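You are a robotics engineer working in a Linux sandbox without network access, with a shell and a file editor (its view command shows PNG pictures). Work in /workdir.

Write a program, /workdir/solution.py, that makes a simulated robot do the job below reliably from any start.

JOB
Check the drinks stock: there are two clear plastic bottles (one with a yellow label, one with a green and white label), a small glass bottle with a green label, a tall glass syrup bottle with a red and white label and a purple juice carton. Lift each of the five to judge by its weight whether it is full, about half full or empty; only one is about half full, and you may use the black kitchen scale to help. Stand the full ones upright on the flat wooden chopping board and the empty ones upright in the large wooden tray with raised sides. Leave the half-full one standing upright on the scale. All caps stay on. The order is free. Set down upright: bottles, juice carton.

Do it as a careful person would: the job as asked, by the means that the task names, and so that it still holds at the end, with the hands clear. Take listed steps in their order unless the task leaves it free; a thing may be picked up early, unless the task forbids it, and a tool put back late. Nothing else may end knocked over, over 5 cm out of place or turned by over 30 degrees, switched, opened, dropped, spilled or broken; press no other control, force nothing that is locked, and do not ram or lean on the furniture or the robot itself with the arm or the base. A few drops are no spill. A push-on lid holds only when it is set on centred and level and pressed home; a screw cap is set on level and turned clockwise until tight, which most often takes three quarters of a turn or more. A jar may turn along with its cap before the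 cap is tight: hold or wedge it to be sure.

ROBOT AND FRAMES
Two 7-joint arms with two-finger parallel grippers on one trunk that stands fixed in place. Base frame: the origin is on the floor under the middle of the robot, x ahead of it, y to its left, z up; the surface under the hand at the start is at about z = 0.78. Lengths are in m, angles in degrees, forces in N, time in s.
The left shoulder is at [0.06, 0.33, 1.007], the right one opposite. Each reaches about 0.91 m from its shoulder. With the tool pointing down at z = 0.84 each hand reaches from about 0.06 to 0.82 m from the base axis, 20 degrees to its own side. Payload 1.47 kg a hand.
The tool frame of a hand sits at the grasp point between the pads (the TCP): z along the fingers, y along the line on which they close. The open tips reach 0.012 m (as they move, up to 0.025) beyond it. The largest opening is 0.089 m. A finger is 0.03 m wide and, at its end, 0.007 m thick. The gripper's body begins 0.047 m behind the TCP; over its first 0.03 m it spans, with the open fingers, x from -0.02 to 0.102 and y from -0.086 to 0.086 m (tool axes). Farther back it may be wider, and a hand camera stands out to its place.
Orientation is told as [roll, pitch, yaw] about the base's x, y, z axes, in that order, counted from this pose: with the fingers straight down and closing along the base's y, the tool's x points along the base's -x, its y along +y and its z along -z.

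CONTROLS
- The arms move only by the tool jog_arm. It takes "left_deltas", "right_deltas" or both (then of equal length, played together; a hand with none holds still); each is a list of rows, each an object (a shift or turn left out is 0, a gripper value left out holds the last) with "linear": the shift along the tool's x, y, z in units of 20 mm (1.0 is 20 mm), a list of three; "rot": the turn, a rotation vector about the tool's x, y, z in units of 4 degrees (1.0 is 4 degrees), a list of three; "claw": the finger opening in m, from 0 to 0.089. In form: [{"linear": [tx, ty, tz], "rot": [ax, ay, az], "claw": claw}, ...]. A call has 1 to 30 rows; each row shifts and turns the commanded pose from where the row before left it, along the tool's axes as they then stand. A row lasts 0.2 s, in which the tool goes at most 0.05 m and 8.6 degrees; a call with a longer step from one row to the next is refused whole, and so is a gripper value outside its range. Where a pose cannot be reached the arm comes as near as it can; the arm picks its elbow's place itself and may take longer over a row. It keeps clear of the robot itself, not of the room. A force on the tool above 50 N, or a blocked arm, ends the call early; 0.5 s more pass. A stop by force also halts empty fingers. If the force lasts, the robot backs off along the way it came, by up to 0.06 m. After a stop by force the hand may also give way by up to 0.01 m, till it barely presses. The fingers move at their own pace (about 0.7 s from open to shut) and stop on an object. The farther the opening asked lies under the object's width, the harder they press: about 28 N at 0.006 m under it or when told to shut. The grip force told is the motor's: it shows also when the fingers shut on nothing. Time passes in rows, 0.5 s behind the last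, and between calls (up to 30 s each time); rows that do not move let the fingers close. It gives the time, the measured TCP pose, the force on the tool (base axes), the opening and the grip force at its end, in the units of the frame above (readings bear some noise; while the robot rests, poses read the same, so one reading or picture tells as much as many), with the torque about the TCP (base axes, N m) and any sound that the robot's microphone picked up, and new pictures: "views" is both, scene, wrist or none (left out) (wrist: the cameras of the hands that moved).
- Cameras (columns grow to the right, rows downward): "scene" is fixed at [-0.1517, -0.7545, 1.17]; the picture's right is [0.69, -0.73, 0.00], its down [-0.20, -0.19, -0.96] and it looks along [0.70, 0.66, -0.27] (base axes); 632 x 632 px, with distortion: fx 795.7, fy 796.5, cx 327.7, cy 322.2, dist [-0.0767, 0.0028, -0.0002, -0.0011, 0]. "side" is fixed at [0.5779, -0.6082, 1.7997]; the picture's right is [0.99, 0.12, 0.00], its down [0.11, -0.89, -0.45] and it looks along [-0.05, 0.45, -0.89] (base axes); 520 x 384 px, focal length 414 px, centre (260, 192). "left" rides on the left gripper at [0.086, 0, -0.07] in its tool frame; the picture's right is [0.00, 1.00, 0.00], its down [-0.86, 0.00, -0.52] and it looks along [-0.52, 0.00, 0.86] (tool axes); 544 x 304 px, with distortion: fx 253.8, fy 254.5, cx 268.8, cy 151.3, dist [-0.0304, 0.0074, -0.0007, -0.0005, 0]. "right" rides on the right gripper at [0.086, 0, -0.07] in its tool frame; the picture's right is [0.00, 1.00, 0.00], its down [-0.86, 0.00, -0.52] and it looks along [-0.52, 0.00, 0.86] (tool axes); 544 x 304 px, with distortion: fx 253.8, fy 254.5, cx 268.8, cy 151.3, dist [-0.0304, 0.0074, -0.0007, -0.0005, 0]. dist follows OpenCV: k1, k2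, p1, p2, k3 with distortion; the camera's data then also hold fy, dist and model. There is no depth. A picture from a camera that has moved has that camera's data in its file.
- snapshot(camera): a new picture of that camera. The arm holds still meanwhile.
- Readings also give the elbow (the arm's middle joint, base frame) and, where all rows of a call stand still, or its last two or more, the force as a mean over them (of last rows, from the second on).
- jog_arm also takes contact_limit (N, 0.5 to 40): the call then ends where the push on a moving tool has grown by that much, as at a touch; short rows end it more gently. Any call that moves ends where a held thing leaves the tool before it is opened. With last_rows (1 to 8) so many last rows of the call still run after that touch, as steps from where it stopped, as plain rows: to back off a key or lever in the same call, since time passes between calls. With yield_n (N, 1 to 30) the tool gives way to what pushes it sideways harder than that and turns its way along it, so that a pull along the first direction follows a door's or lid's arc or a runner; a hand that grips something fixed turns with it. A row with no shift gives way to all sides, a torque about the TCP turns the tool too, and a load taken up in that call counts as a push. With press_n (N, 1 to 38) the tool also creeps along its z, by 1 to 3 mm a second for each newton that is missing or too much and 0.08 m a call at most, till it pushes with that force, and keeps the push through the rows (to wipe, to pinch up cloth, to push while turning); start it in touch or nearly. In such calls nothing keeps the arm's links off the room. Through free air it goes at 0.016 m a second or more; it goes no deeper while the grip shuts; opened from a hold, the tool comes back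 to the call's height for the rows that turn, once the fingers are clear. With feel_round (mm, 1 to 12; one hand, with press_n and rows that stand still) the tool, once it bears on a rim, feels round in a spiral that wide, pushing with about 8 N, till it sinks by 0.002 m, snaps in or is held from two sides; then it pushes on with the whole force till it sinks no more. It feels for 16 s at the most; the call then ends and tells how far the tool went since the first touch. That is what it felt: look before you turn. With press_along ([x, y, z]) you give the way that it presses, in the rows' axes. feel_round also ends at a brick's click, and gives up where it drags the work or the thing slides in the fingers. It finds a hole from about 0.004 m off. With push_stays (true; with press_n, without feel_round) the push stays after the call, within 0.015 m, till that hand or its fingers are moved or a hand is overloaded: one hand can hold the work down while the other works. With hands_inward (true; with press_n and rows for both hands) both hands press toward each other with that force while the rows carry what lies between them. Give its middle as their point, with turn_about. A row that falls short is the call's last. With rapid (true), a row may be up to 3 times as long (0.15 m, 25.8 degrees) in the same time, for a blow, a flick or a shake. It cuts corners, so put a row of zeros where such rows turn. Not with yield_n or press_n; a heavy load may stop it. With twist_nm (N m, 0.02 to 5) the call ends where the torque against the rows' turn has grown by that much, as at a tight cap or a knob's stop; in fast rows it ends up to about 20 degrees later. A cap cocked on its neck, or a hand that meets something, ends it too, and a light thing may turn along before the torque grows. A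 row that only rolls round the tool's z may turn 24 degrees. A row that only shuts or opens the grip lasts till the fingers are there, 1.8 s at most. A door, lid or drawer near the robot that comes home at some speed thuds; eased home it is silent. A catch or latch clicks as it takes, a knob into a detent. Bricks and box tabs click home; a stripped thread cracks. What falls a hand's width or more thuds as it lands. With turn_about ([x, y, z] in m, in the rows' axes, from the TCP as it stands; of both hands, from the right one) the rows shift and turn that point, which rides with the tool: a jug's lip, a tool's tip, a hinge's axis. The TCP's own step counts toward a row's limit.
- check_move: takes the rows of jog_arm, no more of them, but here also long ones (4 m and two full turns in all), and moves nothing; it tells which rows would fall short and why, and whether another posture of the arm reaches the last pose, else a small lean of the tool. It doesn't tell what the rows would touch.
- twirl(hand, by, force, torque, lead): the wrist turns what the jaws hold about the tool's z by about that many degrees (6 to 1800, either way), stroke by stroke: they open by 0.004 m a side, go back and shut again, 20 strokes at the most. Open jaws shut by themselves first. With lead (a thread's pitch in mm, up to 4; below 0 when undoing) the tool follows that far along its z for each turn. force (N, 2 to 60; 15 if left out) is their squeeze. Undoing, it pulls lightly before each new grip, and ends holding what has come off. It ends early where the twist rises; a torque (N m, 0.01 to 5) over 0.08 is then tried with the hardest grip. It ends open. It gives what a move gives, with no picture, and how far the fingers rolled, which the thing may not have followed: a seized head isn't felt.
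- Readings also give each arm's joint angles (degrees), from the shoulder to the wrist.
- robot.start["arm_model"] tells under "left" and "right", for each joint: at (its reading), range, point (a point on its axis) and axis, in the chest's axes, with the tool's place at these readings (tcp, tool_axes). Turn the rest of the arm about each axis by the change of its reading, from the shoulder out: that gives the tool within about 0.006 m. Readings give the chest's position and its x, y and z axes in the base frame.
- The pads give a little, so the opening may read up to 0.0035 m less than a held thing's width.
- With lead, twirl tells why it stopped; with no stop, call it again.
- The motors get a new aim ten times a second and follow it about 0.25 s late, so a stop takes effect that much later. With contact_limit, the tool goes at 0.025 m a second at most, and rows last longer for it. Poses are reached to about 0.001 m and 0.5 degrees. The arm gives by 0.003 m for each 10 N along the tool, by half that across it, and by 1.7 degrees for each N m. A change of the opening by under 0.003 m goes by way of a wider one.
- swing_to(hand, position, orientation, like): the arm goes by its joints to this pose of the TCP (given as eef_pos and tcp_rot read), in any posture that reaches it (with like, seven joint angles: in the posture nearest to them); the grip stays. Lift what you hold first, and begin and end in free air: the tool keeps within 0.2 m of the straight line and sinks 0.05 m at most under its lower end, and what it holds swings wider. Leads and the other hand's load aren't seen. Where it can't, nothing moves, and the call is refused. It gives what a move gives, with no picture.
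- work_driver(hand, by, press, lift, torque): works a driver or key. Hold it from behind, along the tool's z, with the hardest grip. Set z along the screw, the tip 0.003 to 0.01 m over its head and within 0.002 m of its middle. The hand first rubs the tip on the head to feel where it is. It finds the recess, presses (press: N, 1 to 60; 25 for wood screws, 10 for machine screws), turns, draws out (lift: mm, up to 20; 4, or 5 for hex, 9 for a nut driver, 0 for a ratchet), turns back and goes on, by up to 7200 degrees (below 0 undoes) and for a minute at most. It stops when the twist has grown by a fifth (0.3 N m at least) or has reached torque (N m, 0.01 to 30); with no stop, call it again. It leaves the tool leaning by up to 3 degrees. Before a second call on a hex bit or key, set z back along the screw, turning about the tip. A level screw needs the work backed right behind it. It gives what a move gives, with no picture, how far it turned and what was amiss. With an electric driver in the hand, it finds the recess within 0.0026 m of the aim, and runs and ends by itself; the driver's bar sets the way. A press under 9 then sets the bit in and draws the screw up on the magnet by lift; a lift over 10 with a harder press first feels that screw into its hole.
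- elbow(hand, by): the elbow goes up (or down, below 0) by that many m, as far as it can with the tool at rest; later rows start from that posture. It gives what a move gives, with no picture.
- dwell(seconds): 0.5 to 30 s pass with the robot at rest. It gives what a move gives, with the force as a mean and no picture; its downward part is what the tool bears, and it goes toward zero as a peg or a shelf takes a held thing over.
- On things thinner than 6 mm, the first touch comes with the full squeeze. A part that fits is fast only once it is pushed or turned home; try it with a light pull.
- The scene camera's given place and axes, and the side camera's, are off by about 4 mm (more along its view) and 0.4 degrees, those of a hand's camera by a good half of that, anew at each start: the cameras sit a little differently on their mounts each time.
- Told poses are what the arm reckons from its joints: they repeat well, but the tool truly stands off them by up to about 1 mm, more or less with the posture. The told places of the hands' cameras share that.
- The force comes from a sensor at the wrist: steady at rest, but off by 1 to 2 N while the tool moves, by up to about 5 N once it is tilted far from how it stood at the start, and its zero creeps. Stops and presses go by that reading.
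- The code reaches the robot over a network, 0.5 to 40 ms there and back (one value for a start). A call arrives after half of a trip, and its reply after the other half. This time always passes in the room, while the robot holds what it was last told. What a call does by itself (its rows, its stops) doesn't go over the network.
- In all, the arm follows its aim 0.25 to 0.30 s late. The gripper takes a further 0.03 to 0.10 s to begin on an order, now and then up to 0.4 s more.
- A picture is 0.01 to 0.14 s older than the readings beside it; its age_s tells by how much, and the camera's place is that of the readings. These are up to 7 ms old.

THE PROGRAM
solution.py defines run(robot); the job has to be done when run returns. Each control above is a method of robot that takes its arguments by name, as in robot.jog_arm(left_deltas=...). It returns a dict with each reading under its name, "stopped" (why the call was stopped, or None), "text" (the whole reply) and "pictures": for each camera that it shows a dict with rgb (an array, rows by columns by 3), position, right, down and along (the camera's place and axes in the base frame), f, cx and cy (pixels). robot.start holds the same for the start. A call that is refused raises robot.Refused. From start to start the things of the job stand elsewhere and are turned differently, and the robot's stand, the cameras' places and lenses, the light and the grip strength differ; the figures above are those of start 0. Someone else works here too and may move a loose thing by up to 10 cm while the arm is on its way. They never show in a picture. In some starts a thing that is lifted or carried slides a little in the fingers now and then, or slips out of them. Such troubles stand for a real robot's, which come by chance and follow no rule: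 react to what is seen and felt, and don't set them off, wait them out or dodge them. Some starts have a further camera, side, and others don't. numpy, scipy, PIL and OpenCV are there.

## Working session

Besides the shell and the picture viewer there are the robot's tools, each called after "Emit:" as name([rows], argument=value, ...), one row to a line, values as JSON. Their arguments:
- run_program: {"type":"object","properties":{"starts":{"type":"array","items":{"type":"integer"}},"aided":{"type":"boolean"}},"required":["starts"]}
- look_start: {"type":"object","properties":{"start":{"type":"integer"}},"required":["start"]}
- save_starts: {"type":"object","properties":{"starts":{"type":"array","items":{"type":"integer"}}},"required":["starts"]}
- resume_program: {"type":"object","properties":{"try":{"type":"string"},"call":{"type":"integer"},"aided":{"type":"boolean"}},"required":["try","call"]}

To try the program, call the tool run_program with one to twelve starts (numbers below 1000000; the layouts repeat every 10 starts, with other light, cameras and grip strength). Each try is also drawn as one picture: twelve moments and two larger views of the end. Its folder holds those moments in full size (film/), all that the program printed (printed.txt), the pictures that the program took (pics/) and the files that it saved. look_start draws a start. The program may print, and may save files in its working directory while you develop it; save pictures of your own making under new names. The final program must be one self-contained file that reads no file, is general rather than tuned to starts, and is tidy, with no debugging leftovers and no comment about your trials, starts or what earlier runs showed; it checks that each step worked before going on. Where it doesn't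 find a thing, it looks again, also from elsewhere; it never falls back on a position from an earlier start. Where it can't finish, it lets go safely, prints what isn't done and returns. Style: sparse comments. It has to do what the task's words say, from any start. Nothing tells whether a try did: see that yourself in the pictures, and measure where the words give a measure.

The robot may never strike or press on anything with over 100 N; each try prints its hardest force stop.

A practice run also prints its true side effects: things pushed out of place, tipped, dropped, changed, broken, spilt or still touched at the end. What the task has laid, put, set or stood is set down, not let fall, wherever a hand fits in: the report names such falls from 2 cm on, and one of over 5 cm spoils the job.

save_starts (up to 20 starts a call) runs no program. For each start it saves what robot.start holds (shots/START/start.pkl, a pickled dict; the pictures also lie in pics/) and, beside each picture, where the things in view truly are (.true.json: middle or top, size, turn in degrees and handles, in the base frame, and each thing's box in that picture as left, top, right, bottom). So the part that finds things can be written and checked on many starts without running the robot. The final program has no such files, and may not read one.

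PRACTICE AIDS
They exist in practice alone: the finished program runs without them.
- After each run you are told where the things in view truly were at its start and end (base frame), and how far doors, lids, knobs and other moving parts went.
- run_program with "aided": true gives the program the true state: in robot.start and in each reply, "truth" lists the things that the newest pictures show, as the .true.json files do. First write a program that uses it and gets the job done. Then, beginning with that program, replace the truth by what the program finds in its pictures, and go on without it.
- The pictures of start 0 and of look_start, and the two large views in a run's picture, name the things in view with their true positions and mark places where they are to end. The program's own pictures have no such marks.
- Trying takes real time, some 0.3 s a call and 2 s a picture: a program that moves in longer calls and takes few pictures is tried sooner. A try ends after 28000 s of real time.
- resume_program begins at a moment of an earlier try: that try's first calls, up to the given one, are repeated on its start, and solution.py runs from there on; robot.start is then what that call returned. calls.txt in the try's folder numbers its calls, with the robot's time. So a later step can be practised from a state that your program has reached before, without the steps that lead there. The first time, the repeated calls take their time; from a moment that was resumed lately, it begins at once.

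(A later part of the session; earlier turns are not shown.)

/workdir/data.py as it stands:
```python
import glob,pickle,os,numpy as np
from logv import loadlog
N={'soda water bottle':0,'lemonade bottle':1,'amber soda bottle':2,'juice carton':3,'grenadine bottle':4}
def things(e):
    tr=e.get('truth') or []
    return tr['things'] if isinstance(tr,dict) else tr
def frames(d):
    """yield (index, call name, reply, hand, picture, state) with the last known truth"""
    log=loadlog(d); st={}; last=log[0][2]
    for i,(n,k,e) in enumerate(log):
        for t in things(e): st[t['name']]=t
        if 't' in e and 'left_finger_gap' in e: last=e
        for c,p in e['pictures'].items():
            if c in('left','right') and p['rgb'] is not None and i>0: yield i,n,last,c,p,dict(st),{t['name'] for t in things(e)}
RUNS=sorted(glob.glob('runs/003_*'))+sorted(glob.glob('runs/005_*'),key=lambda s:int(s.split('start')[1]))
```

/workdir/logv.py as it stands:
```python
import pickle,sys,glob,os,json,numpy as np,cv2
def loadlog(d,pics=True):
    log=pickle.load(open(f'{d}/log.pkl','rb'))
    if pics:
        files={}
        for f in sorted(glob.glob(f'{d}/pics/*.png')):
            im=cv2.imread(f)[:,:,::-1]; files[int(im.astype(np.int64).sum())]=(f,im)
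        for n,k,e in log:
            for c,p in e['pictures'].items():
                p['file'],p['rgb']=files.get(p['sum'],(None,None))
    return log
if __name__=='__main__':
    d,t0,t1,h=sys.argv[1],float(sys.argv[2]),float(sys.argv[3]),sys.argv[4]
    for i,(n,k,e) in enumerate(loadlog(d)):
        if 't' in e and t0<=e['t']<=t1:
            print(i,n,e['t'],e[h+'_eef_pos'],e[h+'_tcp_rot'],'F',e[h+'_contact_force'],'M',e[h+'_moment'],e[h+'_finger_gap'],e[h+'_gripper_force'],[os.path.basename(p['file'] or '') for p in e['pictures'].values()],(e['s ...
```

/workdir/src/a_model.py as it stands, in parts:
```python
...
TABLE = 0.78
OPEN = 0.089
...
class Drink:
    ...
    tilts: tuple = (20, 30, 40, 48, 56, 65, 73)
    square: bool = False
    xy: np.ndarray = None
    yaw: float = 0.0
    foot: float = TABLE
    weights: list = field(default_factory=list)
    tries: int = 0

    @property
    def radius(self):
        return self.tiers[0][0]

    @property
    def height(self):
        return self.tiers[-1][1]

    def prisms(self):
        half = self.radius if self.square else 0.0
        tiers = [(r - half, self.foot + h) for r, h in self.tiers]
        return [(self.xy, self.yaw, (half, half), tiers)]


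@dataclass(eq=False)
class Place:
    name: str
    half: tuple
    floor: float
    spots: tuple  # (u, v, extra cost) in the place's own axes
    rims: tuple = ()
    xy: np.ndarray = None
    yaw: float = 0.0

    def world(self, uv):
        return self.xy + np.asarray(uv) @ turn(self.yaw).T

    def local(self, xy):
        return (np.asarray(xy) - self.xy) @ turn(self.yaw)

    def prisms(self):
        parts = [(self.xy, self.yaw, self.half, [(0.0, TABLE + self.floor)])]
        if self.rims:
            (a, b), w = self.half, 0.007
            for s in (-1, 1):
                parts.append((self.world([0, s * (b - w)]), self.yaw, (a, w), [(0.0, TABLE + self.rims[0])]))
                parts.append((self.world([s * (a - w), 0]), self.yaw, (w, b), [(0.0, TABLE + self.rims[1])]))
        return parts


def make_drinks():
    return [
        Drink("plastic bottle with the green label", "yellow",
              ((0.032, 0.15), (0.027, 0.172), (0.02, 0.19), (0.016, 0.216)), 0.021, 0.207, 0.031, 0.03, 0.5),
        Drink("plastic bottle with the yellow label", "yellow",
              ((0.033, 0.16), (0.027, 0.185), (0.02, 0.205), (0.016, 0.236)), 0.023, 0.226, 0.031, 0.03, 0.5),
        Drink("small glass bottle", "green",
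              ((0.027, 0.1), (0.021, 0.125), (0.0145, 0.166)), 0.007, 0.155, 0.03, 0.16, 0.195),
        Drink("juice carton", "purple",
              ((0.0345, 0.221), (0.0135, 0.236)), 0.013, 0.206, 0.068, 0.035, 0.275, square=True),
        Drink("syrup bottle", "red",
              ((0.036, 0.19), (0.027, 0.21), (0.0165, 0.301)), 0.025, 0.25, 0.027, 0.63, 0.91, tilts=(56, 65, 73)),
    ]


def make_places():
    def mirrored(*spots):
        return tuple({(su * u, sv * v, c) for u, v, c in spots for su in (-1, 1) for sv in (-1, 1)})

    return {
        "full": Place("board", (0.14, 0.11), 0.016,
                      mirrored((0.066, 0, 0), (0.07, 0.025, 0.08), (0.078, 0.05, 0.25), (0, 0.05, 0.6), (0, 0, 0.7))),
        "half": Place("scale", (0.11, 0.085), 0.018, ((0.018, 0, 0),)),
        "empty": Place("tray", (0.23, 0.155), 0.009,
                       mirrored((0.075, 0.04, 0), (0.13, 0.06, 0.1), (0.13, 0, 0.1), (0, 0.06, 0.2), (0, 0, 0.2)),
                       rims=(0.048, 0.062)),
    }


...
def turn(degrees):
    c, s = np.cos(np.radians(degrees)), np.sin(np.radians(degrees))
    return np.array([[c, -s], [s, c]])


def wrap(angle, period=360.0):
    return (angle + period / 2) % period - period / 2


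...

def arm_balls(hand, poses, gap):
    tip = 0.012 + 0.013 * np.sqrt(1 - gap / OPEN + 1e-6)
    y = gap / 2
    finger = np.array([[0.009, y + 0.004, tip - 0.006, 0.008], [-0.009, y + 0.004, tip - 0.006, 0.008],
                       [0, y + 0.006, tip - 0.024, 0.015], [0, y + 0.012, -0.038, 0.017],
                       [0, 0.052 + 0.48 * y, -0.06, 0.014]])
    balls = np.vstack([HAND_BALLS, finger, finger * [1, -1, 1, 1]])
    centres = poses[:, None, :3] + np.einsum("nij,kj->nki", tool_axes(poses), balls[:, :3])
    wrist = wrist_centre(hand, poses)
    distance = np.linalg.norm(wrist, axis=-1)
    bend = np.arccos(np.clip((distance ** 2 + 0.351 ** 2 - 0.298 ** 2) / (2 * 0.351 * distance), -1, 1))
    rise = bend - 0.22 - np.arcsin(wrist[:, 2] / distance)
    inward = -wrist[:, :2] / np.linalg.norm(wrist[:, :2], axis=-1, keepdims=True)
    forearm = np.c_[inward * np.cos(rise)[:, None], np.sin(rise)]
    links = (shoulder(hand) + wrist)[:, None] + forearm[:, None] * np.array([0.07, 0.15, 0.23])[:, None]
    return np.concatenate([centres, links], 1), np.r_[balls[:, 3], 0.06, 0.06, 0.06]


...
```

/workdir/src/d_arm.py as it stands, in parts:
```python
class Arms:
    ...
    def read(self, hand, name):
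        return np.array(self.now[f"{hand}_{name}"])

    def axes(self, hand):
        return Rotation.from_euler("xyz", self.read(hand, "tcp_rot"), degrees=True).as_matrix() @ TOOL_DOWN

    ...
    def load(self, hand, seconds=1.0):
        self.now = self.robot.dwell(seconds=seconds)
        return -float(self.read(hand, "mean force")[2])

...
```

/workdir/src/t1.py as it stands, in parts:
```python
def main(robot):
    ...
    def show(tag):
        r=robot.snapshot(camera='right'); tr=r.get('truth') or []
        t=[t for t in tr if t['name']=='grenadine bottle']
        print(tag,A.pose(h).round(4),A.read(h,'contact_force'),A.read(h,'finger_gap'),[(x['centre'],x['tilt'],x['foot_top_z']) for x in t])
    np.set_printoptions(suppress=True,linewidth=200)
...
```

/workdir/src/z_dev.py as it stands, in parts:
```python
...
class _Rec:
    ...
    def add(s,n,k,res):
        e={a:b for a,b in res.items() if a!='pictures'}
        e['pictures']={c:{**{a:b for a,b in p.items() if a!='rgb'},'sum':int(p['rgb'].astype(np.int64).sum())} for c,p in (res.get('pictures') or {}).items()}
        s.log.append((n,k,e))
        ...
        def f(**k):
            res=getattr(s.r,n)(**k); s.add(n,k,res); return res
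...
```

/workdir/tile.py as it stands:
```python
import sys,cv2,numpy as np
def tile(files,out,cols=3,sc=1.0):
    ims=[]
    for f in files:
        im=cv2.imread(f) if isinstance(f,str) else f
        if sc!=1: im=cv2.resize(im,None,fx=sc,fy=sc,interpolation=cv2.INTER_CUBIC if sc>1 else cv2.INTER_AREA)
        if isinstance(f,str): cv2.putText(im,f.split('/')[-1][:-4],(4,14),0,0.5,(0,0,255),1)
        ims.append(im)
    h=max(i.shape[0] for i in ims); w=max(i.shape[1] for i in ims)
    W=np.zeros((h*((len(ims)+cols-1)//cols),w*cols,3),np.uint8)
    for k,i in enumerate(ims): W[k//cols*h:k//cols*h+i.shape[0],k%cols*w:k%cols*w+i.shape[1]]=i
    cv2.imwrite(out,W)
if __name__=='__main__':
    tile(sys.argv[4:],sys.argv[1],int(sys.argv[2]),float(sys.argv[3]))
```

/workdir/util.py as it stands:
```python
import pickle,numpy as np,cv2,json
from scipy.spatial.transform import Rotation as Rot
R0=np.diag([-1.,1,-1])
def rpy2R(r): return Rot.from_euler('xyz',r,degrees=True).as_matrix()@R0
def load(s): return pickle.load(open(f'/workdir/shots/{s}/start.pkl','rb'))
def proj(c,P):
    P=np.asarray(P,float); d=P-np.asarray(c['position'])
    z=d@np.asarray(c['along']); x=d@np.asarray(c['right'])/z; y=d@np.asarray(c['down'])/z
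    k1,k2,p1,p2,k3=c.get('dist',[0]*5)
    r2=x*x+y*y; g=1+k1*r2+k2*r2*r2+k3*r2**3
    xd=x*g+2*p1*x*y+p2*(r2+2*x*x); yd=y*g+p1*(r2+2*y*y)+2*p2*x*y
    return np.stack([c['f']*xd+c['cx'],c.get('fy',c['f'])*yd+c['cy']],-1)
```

View /workdir/v/t.png

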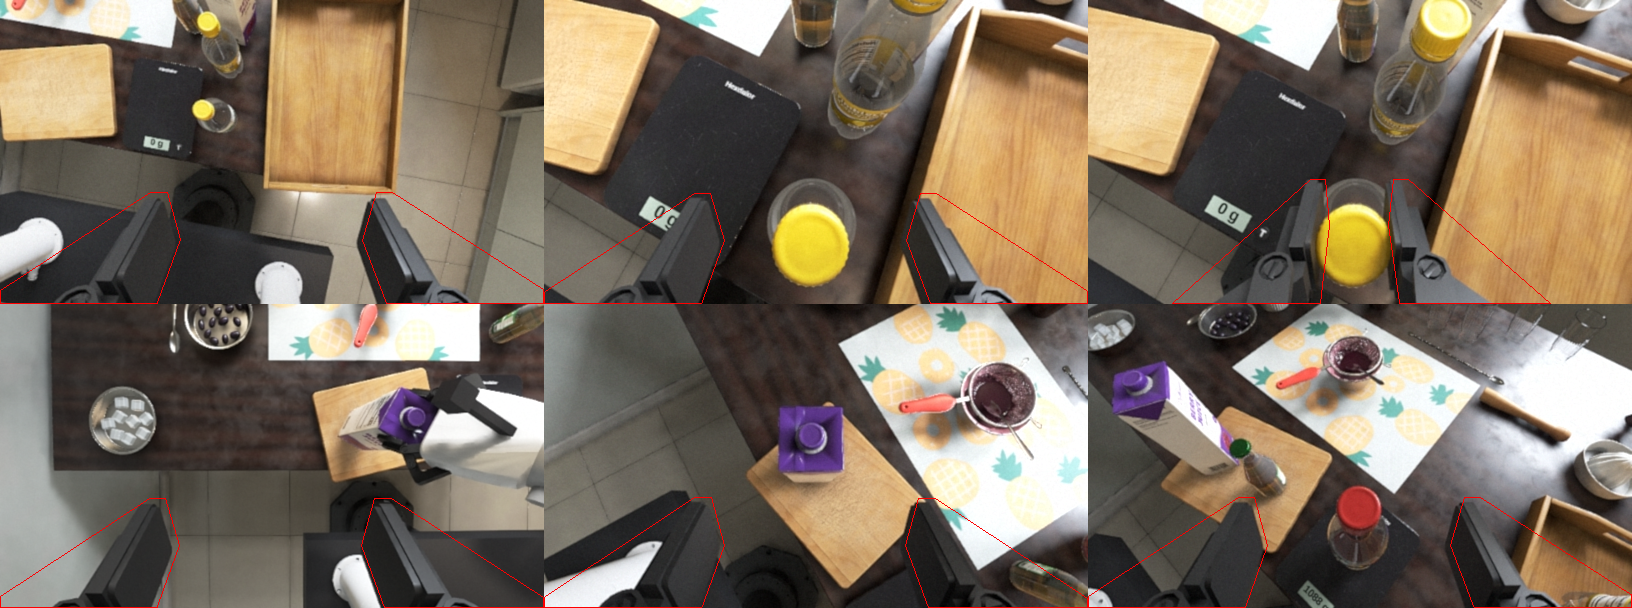

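```bash
cd /workdir; cat > src/b_see.py <<'E'

# Seeing. Only the hand cameras are used.

COLOURS = {  # hue from, hue to, least saturation, least brightness
    "yellow": (48, 80, 0.36, 110), "green": (95, 148, 0.33, 30), "red": (-15, 12, 0.35, 90),
    "purple": (248, 290, 0.14, 45), "board": (22, 58, 0.17, 90), "tray": (20, 50, 0.36, 60)}


class View:
    """A hand camera's picture, freed of distortion and colour cast."""

    def __init__(self, picture, tcp, axes, gap, balls=()):
        lens = np.array([[picture["f"], 0, picture["cx"]], [0, picture.get("fy", picture["f"]), picture["cy"]],
                         [0, 0, 1]])
        self.eye, self.focal = np.array(picture["position"]), picture["f"]
        self.matrix = lens @ np.array([picture["right"], picture["down"], picture["along"]])
        rgb = cv2.undistort(np.ascontiguousarray(picture["rgb"]), lens, np.array(picture.get("dist", [0.0] * 5)))
        self.shape = rgb.shape[:2]
        y, tip = gap / 2, finger_tip(gap)
        pads, fingers = (self.cover([tcp + np.array([[x, s * (y + w), z] for x in (-0.015, 0.015) for w, z in edge])
                                     @ axes.T for s in (-1, 1)])
                         for edge in ([(0.002, tip - 0.004), (0.005, tip - 0.004), (0.002, -0.03), (0.006, -0.03)],
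                                      [(0, tip), (0.008, tip), (0, -0.045), (0.022, -0.045)]))
        grey = np.median(rgb[pads], axis=0) + 1
        rgb = np.minimum(cv2.GaussianBlur(rgb.astype(np.float32), (0, 0), 0.7) * (grey[1] / grey), 255)
        self.grey, self.rgb = grey, rgb
        self.hsv = cv2.cvtColor(rgb.astype(np.float32), cv2.COLOR_RGB2HSV)
        hidden = fingers.astype(np.uint8)
        for centre, radius in balls:
            depth = (centre - self.eye) @ self.matrix[2]
            if depth > 2 * radius:
                cv2.circle(hidden, self.project(centre).astype(int).tolist(), int(1.4 * self.focal * radius / depth), 1, -1)
        self.hidden = hidden > 0

    def project(self, points):
        p = (points - self.eye) @ self.matrix.T
        return np.clip(p[..., :2] / np.maximum(p[..., 2:], 1e-3), -5000, 5000)

    def on_level(self, pixels, z):
        rays = np.c_[pixels, np.ones(len(pixels))] @ np.linalg.inv(self.matrix).T
        return self.eye[:2] + rays[:, :2] * (self.eye[2] - z) / np.maximum(-rays[:, 2:], 1e-3)

    def cover(self, solids):
        mask = np.zeros(self.shape, np.uint8)
        for corners in solids:
            if ((corners - self.eye) @ self.matrix[2]).min() > 0.005:
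                cv2.fillConvexPoly(mask, cv2.convexHull(np.round(self.project(corners)).astype(np.int32)), 1)
        return mask > 0
E
python - <<'E'
import re
p='/workdir/src/a_model.py'; s=open(p).read()
s=s.replace('''def arm_balls(hand, poses, gap):
    tip = 0.012 + 0.013 * np.sqrt(1 - gap / OPEN + 1e-6)
    y = gap / 2
''','''def finger_tip(gap):
    return 0.012 + 0.013 * np.sqrt(max(1 - gap / OPEN, 0))


def arm_balls(hand, poses, gap):
    y, tip = gap / 2, finger_tip(gap)
''')
open(p,'w').write(s)
E
cat > vis.py <<'E'
exec(open('/workdir/src/a_model.py').read()+open('/workdir/src/b_see.py').read())
from data import *
from util import rpy2R
from tile import tile
np.set_printoptions(precision=3,suppress=True,linewidth=200)
def mk(e,c,p): return View(p,np.array(e[c+'_eef_pos']),rpy2R(e[c+'_tcp_rot']),e[c+'_finger_gap'])
E
cat > t.py <<'E'
from vis import *
ims=[]
for d in RUNS:
    acc={'left':[],'right':[]}
    for j,(i,n,e,c,p,st,seen) in enumerate(frames(d)):
        v=mk(e,c,p); f=v.grey; acc[c].append([f[0]/f[1],f[2]/f[1]])
        if i==4:
            t=np.array(st['kitchen scale pan']['top'])-[0.018,0,0]
            g=np.arange(0.14,-0.14,-0.002); X,Y=np.meshgrid(g,g,indexing='ij')
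            uv=v.project(np.stack([t[0]+X,t[1]+Y,0*X+t[2]],-1)).astype(np.float32)
            im=cv2.remap(v.rgb.astype(np.uint8),uv[...,0],uv[...,1],1)[:,:,::-1]
            ims.append(((im/255.)**0.7*255).astype(np.uint8))
    print(d[-7:],*[(c,np.median(a,0).round(2),np.percentile(a,3,axis=0).round(2),np.percentile(a,97,axis=0).round(2)) for c,a in acc.items()])
tile(ims,'v/t.png',9,1.5)
E
python t.py | sed 's/array//g'
```

```text
_start0 ('left', ([1.08, 0.97]), ([1.05, 0.92]), ([1.1 , 0.99])) ('right', ([1.06, 1.02]), ([1.  , 0.97]), ([3.09, 1.29]))
_start1 ('left', ([1.  , 1.02]), ([0.98, 0.97]), ([1.03, 1.06])) ('right', ([1.08, 1.  ]), ([1.01, 0.94]), ([3.12, 1.8 ]))
_start2 ('left', ([1.01, 1.05]), ([0.96, 0.92]), ([1.15, 1.43])) ('right', ([0.93, 1.11]), ([0.89, 0.93]), ([1.48, 1.19]))
_start3 ('left', ([1.02, 0.98]), ([1.  , 0.95]), ([1.05, 1.  ])) ('right', ([1.03, 0.98]), ([0.99, 0.9 ]), ([3.25, 1.25]))
_start4 ('left', ([1.02, 1.04]), ([1.02, 0.99]), ([1.05, 1.06])) ('right', ([1.02, 1.07]), ([0.97, 0.79]), ([2.85, 1.23]))
_start5 ('left', ([1.11, 0.95]), ([1.04, 0.88]), ([1.13, 1.02])) ('right', ([1.07, 1.02]), ([1.03, 0.95]), ([2.6 , 1.14]))
_start6 ('left', ([1.02, 1.  ]), ([0.94, 0.87]), ([3.03, 1.06])) ('right', ([1.02, 1.01]), ([0.96, 0.94]), ([1.19, 1.46]))
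_start7 ('left', ([1.  , 1.02]), ([0.98, 0.94]), ([1.02, 1.02])) ('right', ([1.09, 1.02]), ([1.04, 0.91]), ([2.98, 1.21]))
_start8 ('left', ([0.94, 1.08]), ([0.92, 1.02]), ([0.98, 1.1 ])) ('right', ([0.87, 1.11]), ([0.82, 1.05]), ([2.7 , 1.45]))
_start9 ('left', ([0.94, 1.08]), ([0.9 , 1.01]), ([3.09, 1.15])) ('right', ([1.  , 1.08]), ([0.95, 0.99]), ([1.2 , 1.46]))
start10 ('left', ([1.06, 1.  ]), ([1.04, 0.98]), ([1.07, 1.02])) ('right', ([1.04, 1.04]), ([1.  , 0.96]), ([2.87, 1.22]))
start11 ('left', ([0.92, 1.07]), ([0.91, 1.02]), ([0.97, 1.1 ])) ('right', ([1.02, 1.02]), ([0.99, 0.96]), ([2.26, 1.29]))
start12 ('left', ([1.07, 0.96]), ([1.03, 0.92]), ([3.16, 1.69])) ('right', ([1.06, 1.  ]), ([1.01, 0.87]), ([1.12, 1.04]))
```

View /workdir/v/t.png

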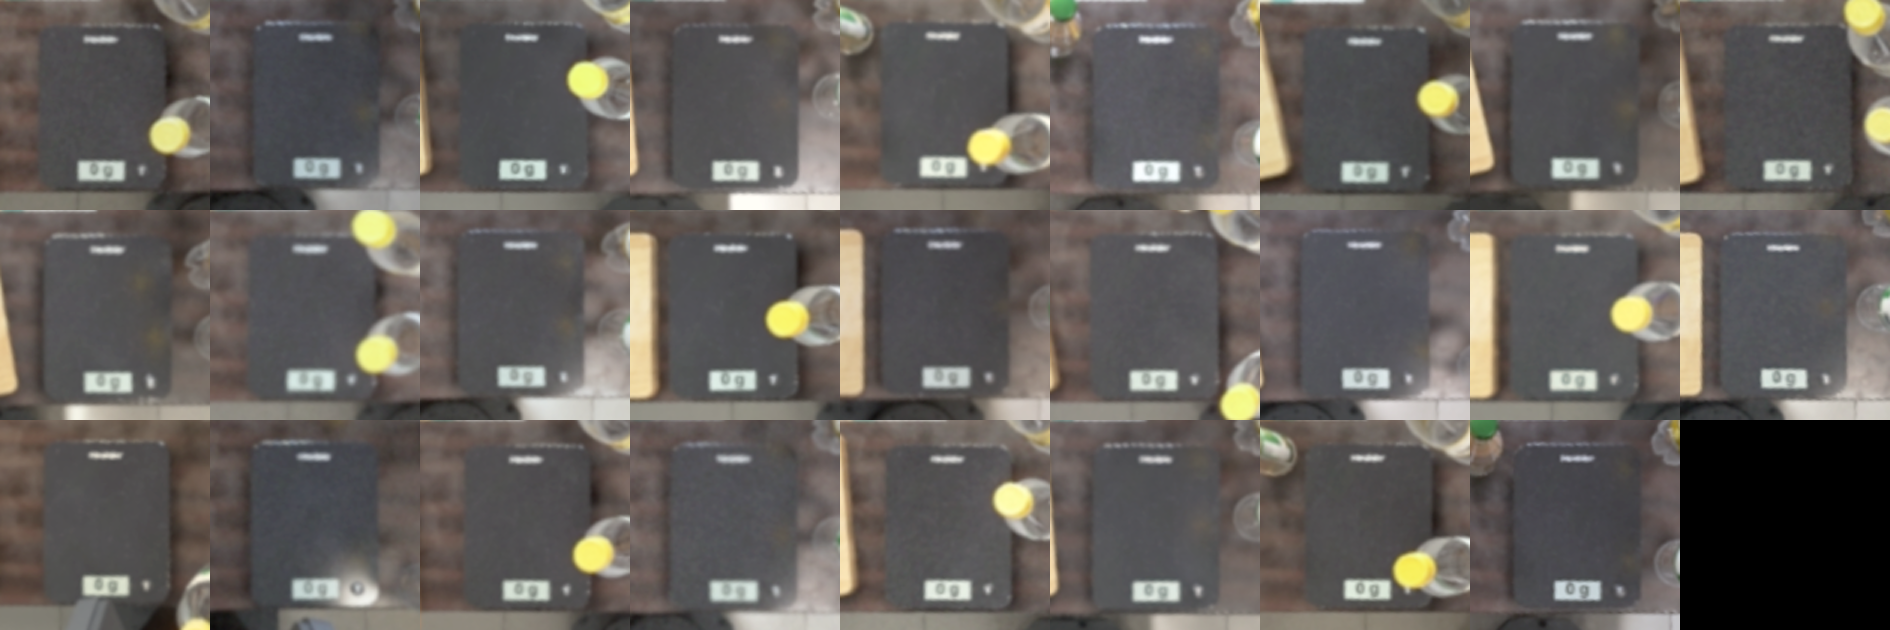

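```bash
cd /workdir; python - <<'E'
p='/workdir/src/a_model.py'; s=open(p).read()
s=s.replace('''    def prisms(self):
        half = self.radius if self.square else 0.0
        tiers = [(r - half, self.foot + h) for r, h in self.tiers]
        return [(self.xy, self.yaw, (half, half), tiers)]
''','''    @property
    def crown(self):
        """The coloured part seen from above: half width of its square, radius, top and depth."""
        if self.square:
            return self.radius, 0.0, self.tiers[0][1], self.cap_depth
        return 0.0, self.tiers[-1][0], self.height, self.cap_depth

    def prisms(self):
        half = self.radius if self.square else 0.0
        tiers = [(r - half, self.foot + h) for r, h in self.tiers]
        return [(self.xy, self.yaw, (half, half), tiers)]

    def solids(self, above):
        """Corner points of its convex parts higher than a level."""
        angles = np.radians(self.yaw + np.arange(45, 405, 90 if self.square else 30))
        ring = np.c_[np.cos(angles), np.sin(angles)] * (1.42 if self.square else 1.1)
        return [np.array([[*xy, z] for xy in self.xy + r * ring for z in (max(above, self.foot), self.foot + h)])
                for r, h in self.tiers if self.foot + h > above]
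''')
s=s.replace('''    rims: tuple = ()
    xy''','''    rims: tuple = ()
    marks: tuple = ()  # light patches on a dark body: (u, half length, half width)
    xy''')
s=s.replace('''((0.018, 0, 0),)),''','''((0.018, 0, 0),),
                      marks=((-0.086, 0.0135, 0.031), (0.09, 0.004, 0.022))),''')
s=s.replace('''((0.0345, 0.221), (0.0135, 0.236)), 0.013,''','''((0.0345, 0.221), (0.0135, 0.236)), 0.004,''')
open(p,'w').write(s)
E
cat > src/b_see.py <<'E'

# Seeing. Only the hand cameras are used.

COLOURS = {  # least and most hue, saturation and brightness
    "yellow": (48, 80, 0.36, 2, 110), "green": (95, 148, 0.33, 2, 30), "red": (-15, 12, 0.35, 2, 90),
    "purple": (248, 290, 0.14, 2, 45), "board": (22, 58, 0.17, 2, 90), "tray": (20, 50, 0.36, 2, 60),
    "scale": (-200, 200, -1, 0.3, 110)}


@dataclass
class Sighting:
    xy: np.ndarray
    yaw: float
    foot: float
    match: float
    seen: float


class View:
    """A hand camera's picture, freed of distortion and colour cast."""

    def __init__(self, picture, tcp, axes, gap, balls=(), grey=None):
        self.eye, self.focal = np.array(picture["position"]), picture["f"]
        lens = np.array([[self.focal, 0, picture["cx"]], [0, picture.get("fy", self.focal), picture["cy"]], [0, 0, 1]])
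        self.matrix = lens @ np.array([picture["right"], picture["down"], picture["along"]])
        rgb = cv2.undistort(picture["rgb"].astype(np.float32), lens, np.array(picture.get("dist", [0.0] * 5)))
        self.shape = rgb.shape[:2]

        def fingers(*edge):
            return self.cover(tcp + np.array([[x, s * (gap / 2 + y), z] for x in (-0.015, 0.015) for y, z in edge])
                              @ axes.T for s in (-1, 1))

        tip = finger_tip(gap)
        self.pads = np.median(rgb[fingers((0.002, tip - 0.004), (0.002, -0.03), (0.006, -0.03))], axis=0) + 1
        grey = self.pads if grey is None else grey
        rgb = np.minimum(cv2.GaussianBlur(rgb, (0, 0), 0.7) * (grey[1] / grey), 255)
        self.hsv = cv2.cvtColor(rgb.astype(np.float32), cv2.COLOR_RGB2HSV)
        hidden = fingers((0, tip), (0.009, tip), (0, -0.045), (0.025, -0.045)).astype(np.uint8)
        for centre, radius in balls:
            depth = (centre - self.eye) @ self.matrix[2]
            if depth > 2 * radius:
                pixel = self.project(centre).astype(int).tolist()
                cv2.circle(hidden, pixel, int(1.4 * self.focal * radius / depth), 1, -1)
        self.hidden = hidden > 0

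    def project(self, points):
        p = (points - self.eye) @ self.matrix.T
        return np.clip(p[..., :2] / np.maximum(p[..., 2:], 1e-3), -5000, 5000)

    def on_level(self, pixels, z):
        rays = np.c_[pixels, np.ones(len(pixels))] @ np.linalg.inv(self.matrix).T
        return self.eye[:2] + rays[:, :2] * (self.eye[2] - z) / np.maximum(-rays[:, 2:], 1e-3)

    def cover(self, solids):
        mask = np.zeros(self.shape, np.uint8)
        for corners in solids:
            if ((corners - self.eye) @ self.matrix[2]).min() > 0.005:
                cv2.fillConvexPoly(mask, cv2.convexHull(np.round(self.project(corners)).astype(np.int32)), 1)
        return mask > 0

    def clear(self, drinks, above):
        return ~self.hidden & ~self.cover(s for d in drinks if d.xy is not None for s in d.solids(above))

    def colour(self, name):
        hue_from, hue_to, pale, vivid, dark = COLOURS[name]
        hue, saturation, brightness = np.moveaxis(self.hsv, -1, 0)
        inside = [((hue_to - hue_from) / 2 - np.abs(wrap(hue - (hue_from + hue_to) / 2))) / 8,
                  (saturation - pale) / 0.1, (vivid - saturation) / 0.1, (brightness / dark - 1) / 0.4]
        return np.clip(np.min(inside, axis=0) + 0.5, 0, 1).astype(np.float32)

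    def lay_out(self, image, points):
        pixels = self.project(points).astype(np.float32)
        return cv2.remap(image, pixels[..., 0], pixels[..., 1], cv2.INTER_LINEAR)

    def fit(self, drink, others=(), held=False):
        """Fit the outline of the drink's crown near where it is thought to be; a held one may have slid down."""
        half, radius, top, depth = drink.crown
        centre = np.r_[drink.xy, drink.foot + top - depth / 2]
        metre = self.focal / max((centre - self.eye) @ self.matrix[2], 0.03)
        reach = int((1.42 * half + radius + depth / 2 + 0.014) * metre) + 2
        steps = np.arange(-reach, reach + 1, reach // 40 + 1)
        pixels = (self.project(centre) + np.stack(np.meshgrid(steps, steps), -1).reshape(-1, 2)).astype(int)
        known = ((pixels >= 0) & (pixels < self.shape[::-1])).all(1)
        known[known] = self.clear(others, centre[2])[pixels[known, 1], pixels[known, 0]]
        shown = self.colour(drink.colour)[pixels[known, 1], pixels[known, 0]]

        def outline(p):
            gaps = []
            for z in drink.foot + p[3] + top - np.linspace(0, depth, 4):
                uv = np.abs((self.on_level(pixels, z) - drink.xy - p[:2]) @ turn(drink.yaw + 1000 * p[2])) - half
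                gaps.append(np.hypot(*np.maximum(uv, 0).T) + np.minimum(uv.max(1), 0) - radius)
            return np.clip(0.5 - np.min(gaps, axis=0) / (2 / metre + 0.001), 0, 1)

        free = np.eye(4)[[0, 1] + [2] * drink.square + [3] * held]
        p = np.zeros(4)
        if shown.sum() > 5:
            p = optimize.least_squares(lambda q: outline(q @ free)[known] - shown, np.zeros(len(free)),
                                       x_scale=0.002, xtol=1e-3, ftol=1e-3, max_nfev=40).x @ free
        model = outline(p)
        match = np.minimum(model[known], shown).sum() / (np.maximum(model[known], shown).sum() + 1e-6)
        return Sighting(drink.xy + p[:2], drink.yaw + 1000 * p[2], drink.foot + p[3], match,
                        model[known].sum() / (model.sum() + 1e-6))


def grid(low, high, cell):
    return np.stack(np.meshgrid(*(np.arange(a, b + 1e-9, cell) for a, b in zip(low, high)), indexing="ij"), -1)


def best_match(evidence, cell, size, template, yaws):
    """For each cell the best score of the turned template, and that turn."""
    n = int(size / cell) * cell
    offsets = grid((-n, -n), (n, n), cell)
    scores = []
    for yaw in yaws:
        inside, around = template(offsets @ turn(yaw))
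        kernel = inside / inside.sum() - (around & ~inside) / (around & ~inside).sum()
        scores.append(cv2.filter2D(evidence, -1, kernel.astype(np.float32), borderType=cv2.BORDER_CONSTANT))
    return np.max(scores, axis=0), np.asarray(yaws)[np.argmax(scores, axis=0)]


WORKSPACE = (0.1, -0.76), (1.1, 0.76)


def place_scores(place, views, drinks, taken=(), area=WORKSPACE, cell=0.005):
    xy = grid(*area, cell)
    level = TABLE + (0.8 * place.rims[0] if place.rims else place.floor)
    points = np.dstack([xy, np.full(xy.shape[:2], level)])
    evidence = np.clip(sum(v.lay_out((2 * v.colour(place.name) - 1) * v.clear(drinks, level), points)
                           for v in views), -1, 1)
    for other in taken:
        evidence[(np.abs(other.local(xy)) < np.add(other.half, 0.01)).all(-1)] = -1

    def template(uv):
        body = (np.abs(uv) < place.half).all(-1)
        if not place.marks:
            return body, (np.abs(uv) < np.add(place.half, 0.025)).all(-1)
        return np.any([(np.abs(uv - [u, 0]) < half).all(-1) for u, *half in place.marks], axis=0), body

    yaws = np.arange(0, 360 if place.marks else 180, 3.0)
    scores, yaws = best_match(evidence, cell, np.hypot(*place.half) + 0.03, template, yaws)
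    return xy.reshape(-1, 2), yaws.ravel(), scores.ravel() / 2


def support(places, xy):
    level = np.full(np.shape(xy)[:-1], TABLE)
    for place in places:
        if place.xy is not None:
            level[(np.abs(place.local(xy)) < place.half).all(-1)] = TABLE + place.floor
    return level


def drink_scores(drink, views, places, cell=0.003):
    """The score counts about 1 for each view that shows the crown at its height over that spot."""
    half, radius, top, depth = drink.crown
    xy = grid(*WORKSPACE, cell)
    points = np.dstack([xy, support(places, xy) + top - depth / 2])
    evidence = sum(v.lay_out(v.colour(drink.colour), points) for v in views)

    def template(uv):
        out = np.abs(uv).max(-1) - half if half else np.linalg.norm(uv, axis=-1) - radius
        return out < 0, out < 0.016

    yaws = np.arange(0, 90 if half else 1, 10.0)
    scores, yaws = best_match(evidence, cell, 1.42 * half + radius + 0.024, template, yaws)
    return xy.reshape(-1, 2), yaws.ravel(), scores.ravel()
E
cat > t.py <<'E'
from vis import *
import time
for d in RUNS:
    F=[f for f in frames(d) if f[0] in(4,5)]; st=F[-1][5]
    V=[mk(e,c,p) for i,n,e,c,p,_,_ in F]
    D=make_drinks(); P=make_places(); t0=time.time(); out=[]; taken=[]
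    for k,nm in(('empty','tray'),('full','board'),('half','kitchen scale pan')):
        pl=P[k]; xy,yaw,sc=place_scores(pl,V,D,taken); j=sc.argmax(); pl.xy=xy[j]; pl.yaw=yaw[j]; taken.append(pl)
        t=st[nm]; e=(pl.world([0.018,0]) if k=='half' else pl.xy)-t['top'][:2]
        far=np.linalg.norm(xy-xy[j],axis=1)>0.15
        out.append('%s %3.0f %3.0f y%3.0f s%.2f/%.2f'%(pl.name[0],*(e*1000),wrap(pl.yaw-t['yaw'],90),sc[j],sc[far].max()))
    t1=time.time()
    for nm,k in N.items():
        dr=D[k]; xy,yaw,sc=drink_scores(dr,V,P.values()); c=np.array(st[nm]['centre'][:2])
        near=np.linalg.norm(xy-c,axis=1)<0.05; j=np.where(near,sc,-9).argmax()
        out.append('%s %2.0f %2.0f s%.1f/%.1f'%(dr.colour[0].upper(),*((xy[j]-c)*1000),sc[j],sc[~near].max()))
    print(d[-2:],' | '.join(out),'%.1f %.1f'%(t1-t0,time.time()-t1))
E
python t.py
```

```text
t0 t   0  10 y  0 s0.89/0.44 | b   1  -1 y  0 s0.87/0.35 | s   0   0 y  0 s0.91/0.82 | Y  2 -4 s2.0/1.7 | Y  3  1 s2.9/1.8 | G  0  2 s3.3/0.2 | P -2  1 s1.9/0.3 | R -1  4 s1.6/0.4 0.8 0.3
t1 t   5   5 y  0 s0.84/0.46 | b  -1   1 y  1 s0.89/0.24 | s   0   0 y  0 s0.93/0.82 | Y  0  0 s2.7/1.6 | Y  1  1 s2.5/2.3 | G  1  1 s1.8/0.0 | P  2 -2 s1.4/0.2 | R -7  3 s0.8/0.6 0.8 0.3
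t2 t   2   8 y  0 s0.85/0.42 | b  -1  -3 y  1 s0.69/0.42 | s   0   0 y  0 s0.95/0.81 | Y  4  2 s2.2/1.6 | Y  4  3 s2.9/2.1 | G -1  0 s3.2/0.2 | P  1  2 s1.6/0.2 | R -3 -3 s1.5/0.5 0.8 0.3
t3 t  -1   0 y -1 s0.84/0.41 | b   1  -2 y -1 s0.88/0.41 | s   0   0 y  0 s0.94/0.80 | Y  2  1 s2.9/1.6 | Y  1  1 s2.4/2.6 | G  1  2 s1.6/0.1 | P -1  3 s1.7/0.2 | R -1  3 s1.5/0.5 0.8 0.3
t4 t   2  -3 y  0 s0.77/0.41 | b  -1  -5 y -1 s0.89/0.46 | s   0  -5 y  0 s0.90/0.80 | Y -1 -3 s1.9/1.6 | Y -2 -5 s2.8/2.0 | G  1 -2 s1.7/0.1 | P  1 -3 s1.6/0.3 | R -1 -2 s0.8/0.5 0.8 0.3
t5 t   5  10 y  0 s0.87/0.45 | b   2   2 y -2 s0.77/0.29 | s   0   5 y  0 s0.92/0.82 | Y  5  3 s2.1/2.0 | Y  3  3 s2.9/1.4 | G  1  4 s1.6/0.1 | P  5  5 s1.7/0.3 | R  1  5 s1.4/0.4 0.8 0.3
t6 t   5   5 y  0 s0.81/0.43 | b   5   0 y  0 s0.89/0.42 | s   0   0 y  0 s0.93/0.81 | Y  3 -2 s2.3/1.2 | Y  3  2 s2.6/2.1 | G  2  1 s1.7/0.1 | P  1  1 s1.6/0.2 | R  4  6 s1.5/0.5 0.8 0.3
t7 t   5   5 y  0 s0.83/0.42 | b  -1   0 y -1 s0.84/0.23 | s   0   0 y  0 s0.96/0.79 | Y  2 -2 s2.2/1.5 | Y  1 -1 s2.8/1.7 | G  1  2 s3.4/0.1 | P  0  0 s1.7/0.2 | R  3  1 s1.5/0.7 0.8 0.3
t8 t   2   4 y  0 s0.86/0.45 | b   5   0 y  0 s0.93/0.25 | s   0   5 y  0 s0.91/0.81 | Y  4  3 s1.9/1.8 | Y  1  1 s3.1/1.2 | G  0  2 s1.8/0.0 | P  0  1 s1.9/0.3 | R -1  2 s1.5/0.5 0.8 0.3
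t9 t   0  10 y -3 s0.60/0.33 | b   6   1 y  0 s0.85/0.44 | s   5   0 y  0 s0.89/0.81 | Y  7  0 s1.4/1.9 | Y  4  1 s2.8/1.2 | G  2 -1 s3.0/0.4 | P  2  1 s1.5/0.3 | R  4 -1 s1.4/0.5 0.8 0.3
10 t   0   5 y  0 s0.89/0.46 | b   1   4 y -3 s0.79/0.26 | s   0   0 y  0 s0.95/0.80 | Y -1  2 s2.3/2.0 | Y  0  1 s3.2/1.7 | G  0 -1 s3.2/0.2 | P -2  1 s1.9/0.4 | R -4  1 s1.5/0.7 0.9 0.3
11 t   0   5 y  0 s0.83/0.43 | b  -1  -4 y  1 s0.88/0.39 | s   0   0 y  0 s0.97/0.82 | Y  0  0 s2.9/1.6 | Y  1 -2 s2.4/2.2 | G -2 -2 s1.8/0.0 | P -1 -2 s1.6/0.2 | R -7  0 s0.8/0.5 0.9 0.3
12 t  -3  -2 y  0 s0.88/0.46 | b   4  -3 y  1 s0.78/0.33 | s   0   0 y  0 s0.91/0.82 | Y  1 -4 s2.3/1.8 | Y  1 -3 s3.1/2.1 | G -1 -3 s3.3/0.2 | P  1 -4 s1.7/0.2 | R -3 -6 s1.2/0.5 1.0 0.4
```

```bash
cd /workdir; cat > t2.py <<'E'
from vis import *
import time
rng=np.random.default_rng(0); R=[]
for d in RUNS:
    grey={}
    for i,n,e,c,p,st,seen in frames(d):
        if c not in grey: grey[c]=mk(e,c,p).pads
        T=np.array(e[c+'_eef_pos']); gap=e[c+'_finger_gap']
        v=View(p,T,rpy2R(e[c+'_tcp_rot']),gap,grey=grey[c])
        D=make_drinks()
        for nm,k in N.items():
            if nm in st: t=st[nm]; D[k].xy=np.array(t['centre'][:2]); D[k].foot=t['foot_top_z'][0]; D[k].yaw=t['yaw']
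        for nm,k in N.items():
            dr=D[k]
            if dr.xy is None or nm not in seen: continue
            xy,foot,yaw=dr.xy.copy(),dr.foot,dr.yaw
            off=np.linalg.norm(xy-T[:2]); held=gap<0.08 and off<0.02
            if held: dr.foot=T[2]-dr.grip; dr.xy=T[:2].copy()
            else: dr.xy=xy+rng.normal(size=2)*0.003; dr.yaw+=rng.normal()*4
            s=v.fit(dr,[o for o in D if o is not dr],held)
            R.append((RUNS.index(d),i,k,held,off,v.eye[2]-foot-dr.height,*((s.xy-xy)*1000),(s.foot-foot)*1000,wrap(s.yaw-yaw,90),s.match,s.seen,(foot-T[2]+dr.grip)*1000,T[2]-foot-dr.grip))
            dr.xy,dr.foot,dr.yaw=xy,foot,yaw
np.save('fit.npy',np.array(R))
E
time python t2.py; cat > t3.py <<'E'
import numpy as np
np.set_printoptions(precision=2,suppress=True,linewidth=200)
R=np.load('fit.npy')
for k in range(5):
    for tag,m in (('hover',(R[:,3]==0)&(R[:,4]<0.1)&(R[:,13]>0.1)&(R[:,13]<0.26)),('pre',(R[:,3]==0)&(R[:,4]<0.06)&(R[:,13]>0.03)&(R[:,13]<0.1)),('at',(R[:,3]==0)&(R[:,4]<0.01)&(R[:,13]<0.01)),('held',R[:,3]==1),('far',(R[:,3]==0)&(R[:,4]>0.1)&(R[:,11]>0.9))):
        r=R[m&(R[:,2]==k)]
        if not len(r): continue
        e=np.hypot(r[:,6],r[:,7])
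        print(k,tag.ljust(5),len(r),'err',np.percentile(e,[50,90,100]),'dz',np.percentile(r[:,8],[0,50,100]),'yaw',np.percentile(abs(r[:,9]),[50,100]) if k==3 else '','match',np.percentile(r[:,10],[0,5,50]),'seen',np.percentile(r[:,11],[0,50]))
E
python t3.py
```

```text
Traceback (most recent call last):
  File "/workdir/t2.py", line 20, in <module>
    s=v.fit(dr,[o for o in D if o is not dr],held)
  File "<string>", line 327, in fit
TypeError: can't multiply sequence by non-int of type 'numpy.bool'

real	0m1.946s
user	0m1.980s
sys	0m0.072s
Traceback (most recent call last):
  File "/workdir/t3.py", line 3, in <module>
    R=np.load('fit.npy')
FileNotFoundError: [Errno 2] No such file or directory: 'fit.npy'
```

```bash
cd /workdir; sed -i 's/held=gap<0.08 and off<0.02/held=bool(gap<0.08 and off<0.02)/' t2.py; time python t2.py; python t3.py
```

```text
0 hover 28 err [2.16 3.66 5.23] dz [0. 0. 0.] yaw  match [0.43 0.56 0.85] seen [1. 1.]
0 pre   13 err [1.93 3.09 3.38] dz [0. 0. 0.] yaw  match [0.77 0.79 0.84] seen [1. 1.]
0 at    13 err [2.18 3.1  3.24] dz [0. 0. 0.] yaw  match [0.7  0.72 0.8 ] seen [1. 1.]
0 held  26 err [4.22 8.04 9.7 ] dz [-69.31 -31.61 -14.6 ] yaw  match [0.5  0.55 0.74] seen [0.81 0.96]
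0 far   70 err [ 4.14  6.87 11.36] dz [0. 0. 0.] yaw  match [0.   0.35 0.72] seen [0.92 1.  ]
1 hover 26 err [2.15 4.26 5.02] dz [0. 0. 0.] yaw  match [0.78 0.8  0.88] seen [1. 1.]
1 pre   13 err [1.95 4.36 4.98] dz [0. 0. 0.] yaw  match [0.79 0.8  0.86] seen [1. 1.]
1 at    13 err [2.31 4.72 6.15] dz [0. 0. 0.] yaw  match [0.66 0.7  0.81] seen [1. 1.]
1 held  26 err [2.75 4.55 4.65] dz [-56.25 -13.24  -5.34] yaw  match [0.51 0.56 0.85] seen [0.86 0.91]
1 far   85 err [3.09 5.71 8.27] dz [0. 0. 0.] yaw  match [0.15 0.32 0.71] seen [0.92 1.  ]
2 hover 33 err [2.28 3.9  4.97] dz [0. 0. 0.] yaw  match [0.   0.79 0.89] seen [0. 1.]
2 pre   14 err [2.13 4.1  4.97] dz [0. 0. 0.] yaw  match [0.88 0.89 0.92] seen [1. 1.]
2 at    14 err [2.43 3.88 6.45] dz [0. 0. 0.] yaw  match [0.83 0.85 0.92] seen [1. 1.]
2 held  27 err [2.7  4.82 6.09] dz [-14.27  -5.54  45.4 ] yaw  match [0.   0.89 0.94] seen [0.   0.89]
2 far   179 err [2.82 5.62 7.85] dz [0. 0. 0.] yaw  match [0.   0.47 0.8 ] seen [0.91 1.  ]
3 hover 26 err [1.99 3.44 4.04] dz [0. 0. 0.] yaw [0.48 1.29] match [0.78 0.84 0.89] seen [1. 1.]
3 pre   13 err [1.94 3.38 5.44] dz [0. 0. 0.] yaw [0.74 1.55] match [0.85 0.87 0.89] seen [1. 1.]
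3 at    13 err [1.96 3.85 5.01] dz [0. 0. 0.] yaw [0.47 2.22] match [0.88 0.89 0.92] seen [0.67 0.69]
3 held  26 err [1.93 2.77 5.67] dz [-8.82 -2.08 15.51] yaw [0.42 2.36] match [0.79 0.84 0.9 ] seen [0.51 0.61]
3 far   99 err [ 2.92  4.81 11.42] dz [0. 0. 0.] yaw [0.61 3.97] match [0.43 0.7  0.84] seen [0.92 1.  ]
4 hover 26 err [2.21 3.11 3.73] dz [0. 0. 0.] yaw  match [0.71 0.74 0.86] seen [1. 1.]
4 pre   13 err [2.26 2.75 3.67] dz [0. 0. 0.] yaw  match [0.68 0.72 0.86] seen [1. 1.]
4 at    13 err [2.62 3.17 3.22] dz [0. 0. 0.] yaw  match [0.63 0.69 0.87] seen [0.94 1.  ]
4 held  26 err [2.77 4.24 5.64] dz [-11.08  -4.57  -0.82] yaw  match [0.79 0.91 0.96] seen [0.47 0.54]
4 far   58 err [2.84 5.67 7.81] dz [0. 0. 0.] yaw  match [0.27 0.45 0.83] seen [0.91 1.  ]
real	1m5.907s
user	1m6.263s
sys	0m0.745s
```

```bash
cd /workdir; cat > t4.py <<'E'
from vis import *
ims=[]
for d in RUNS:
    grey={}; cnt=0
    for i,n,e,c,p,st,seen in frames(d):
        if c not in grey: grey[c]=mk(e,c,p).pads
        T=np.array(e[c+'_eef_pos']); gap=e[c+'_finger_gap']
        t=st.get('soda water bottle')
        if not t or np.linalg.norm(np.array(t['centre'][:2])-T[:2])>0.01 or T[2]>1.06 or cnt>1: continue
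        cnt+=1
        v=View(p,T,rpy2R(e[c+'_tcp_rot']),gap,grey=grey[c])
        im=cv2.cvtColor(v.hsv,cv2.COLOR_HSV2BGR).astype(np.uint8)
        m=(v.colour('yellow')*255).astype(np.uint8); mm=np.dstack([m,m,m]); mm[v.hidden,2]=128
        ims.append(np.hstack([im[174:,205:335],mm[174:,205:335]]))
tile(ims,'v/t.png',6,1.2)
E
python t4.py
```

```text
(no output)
```

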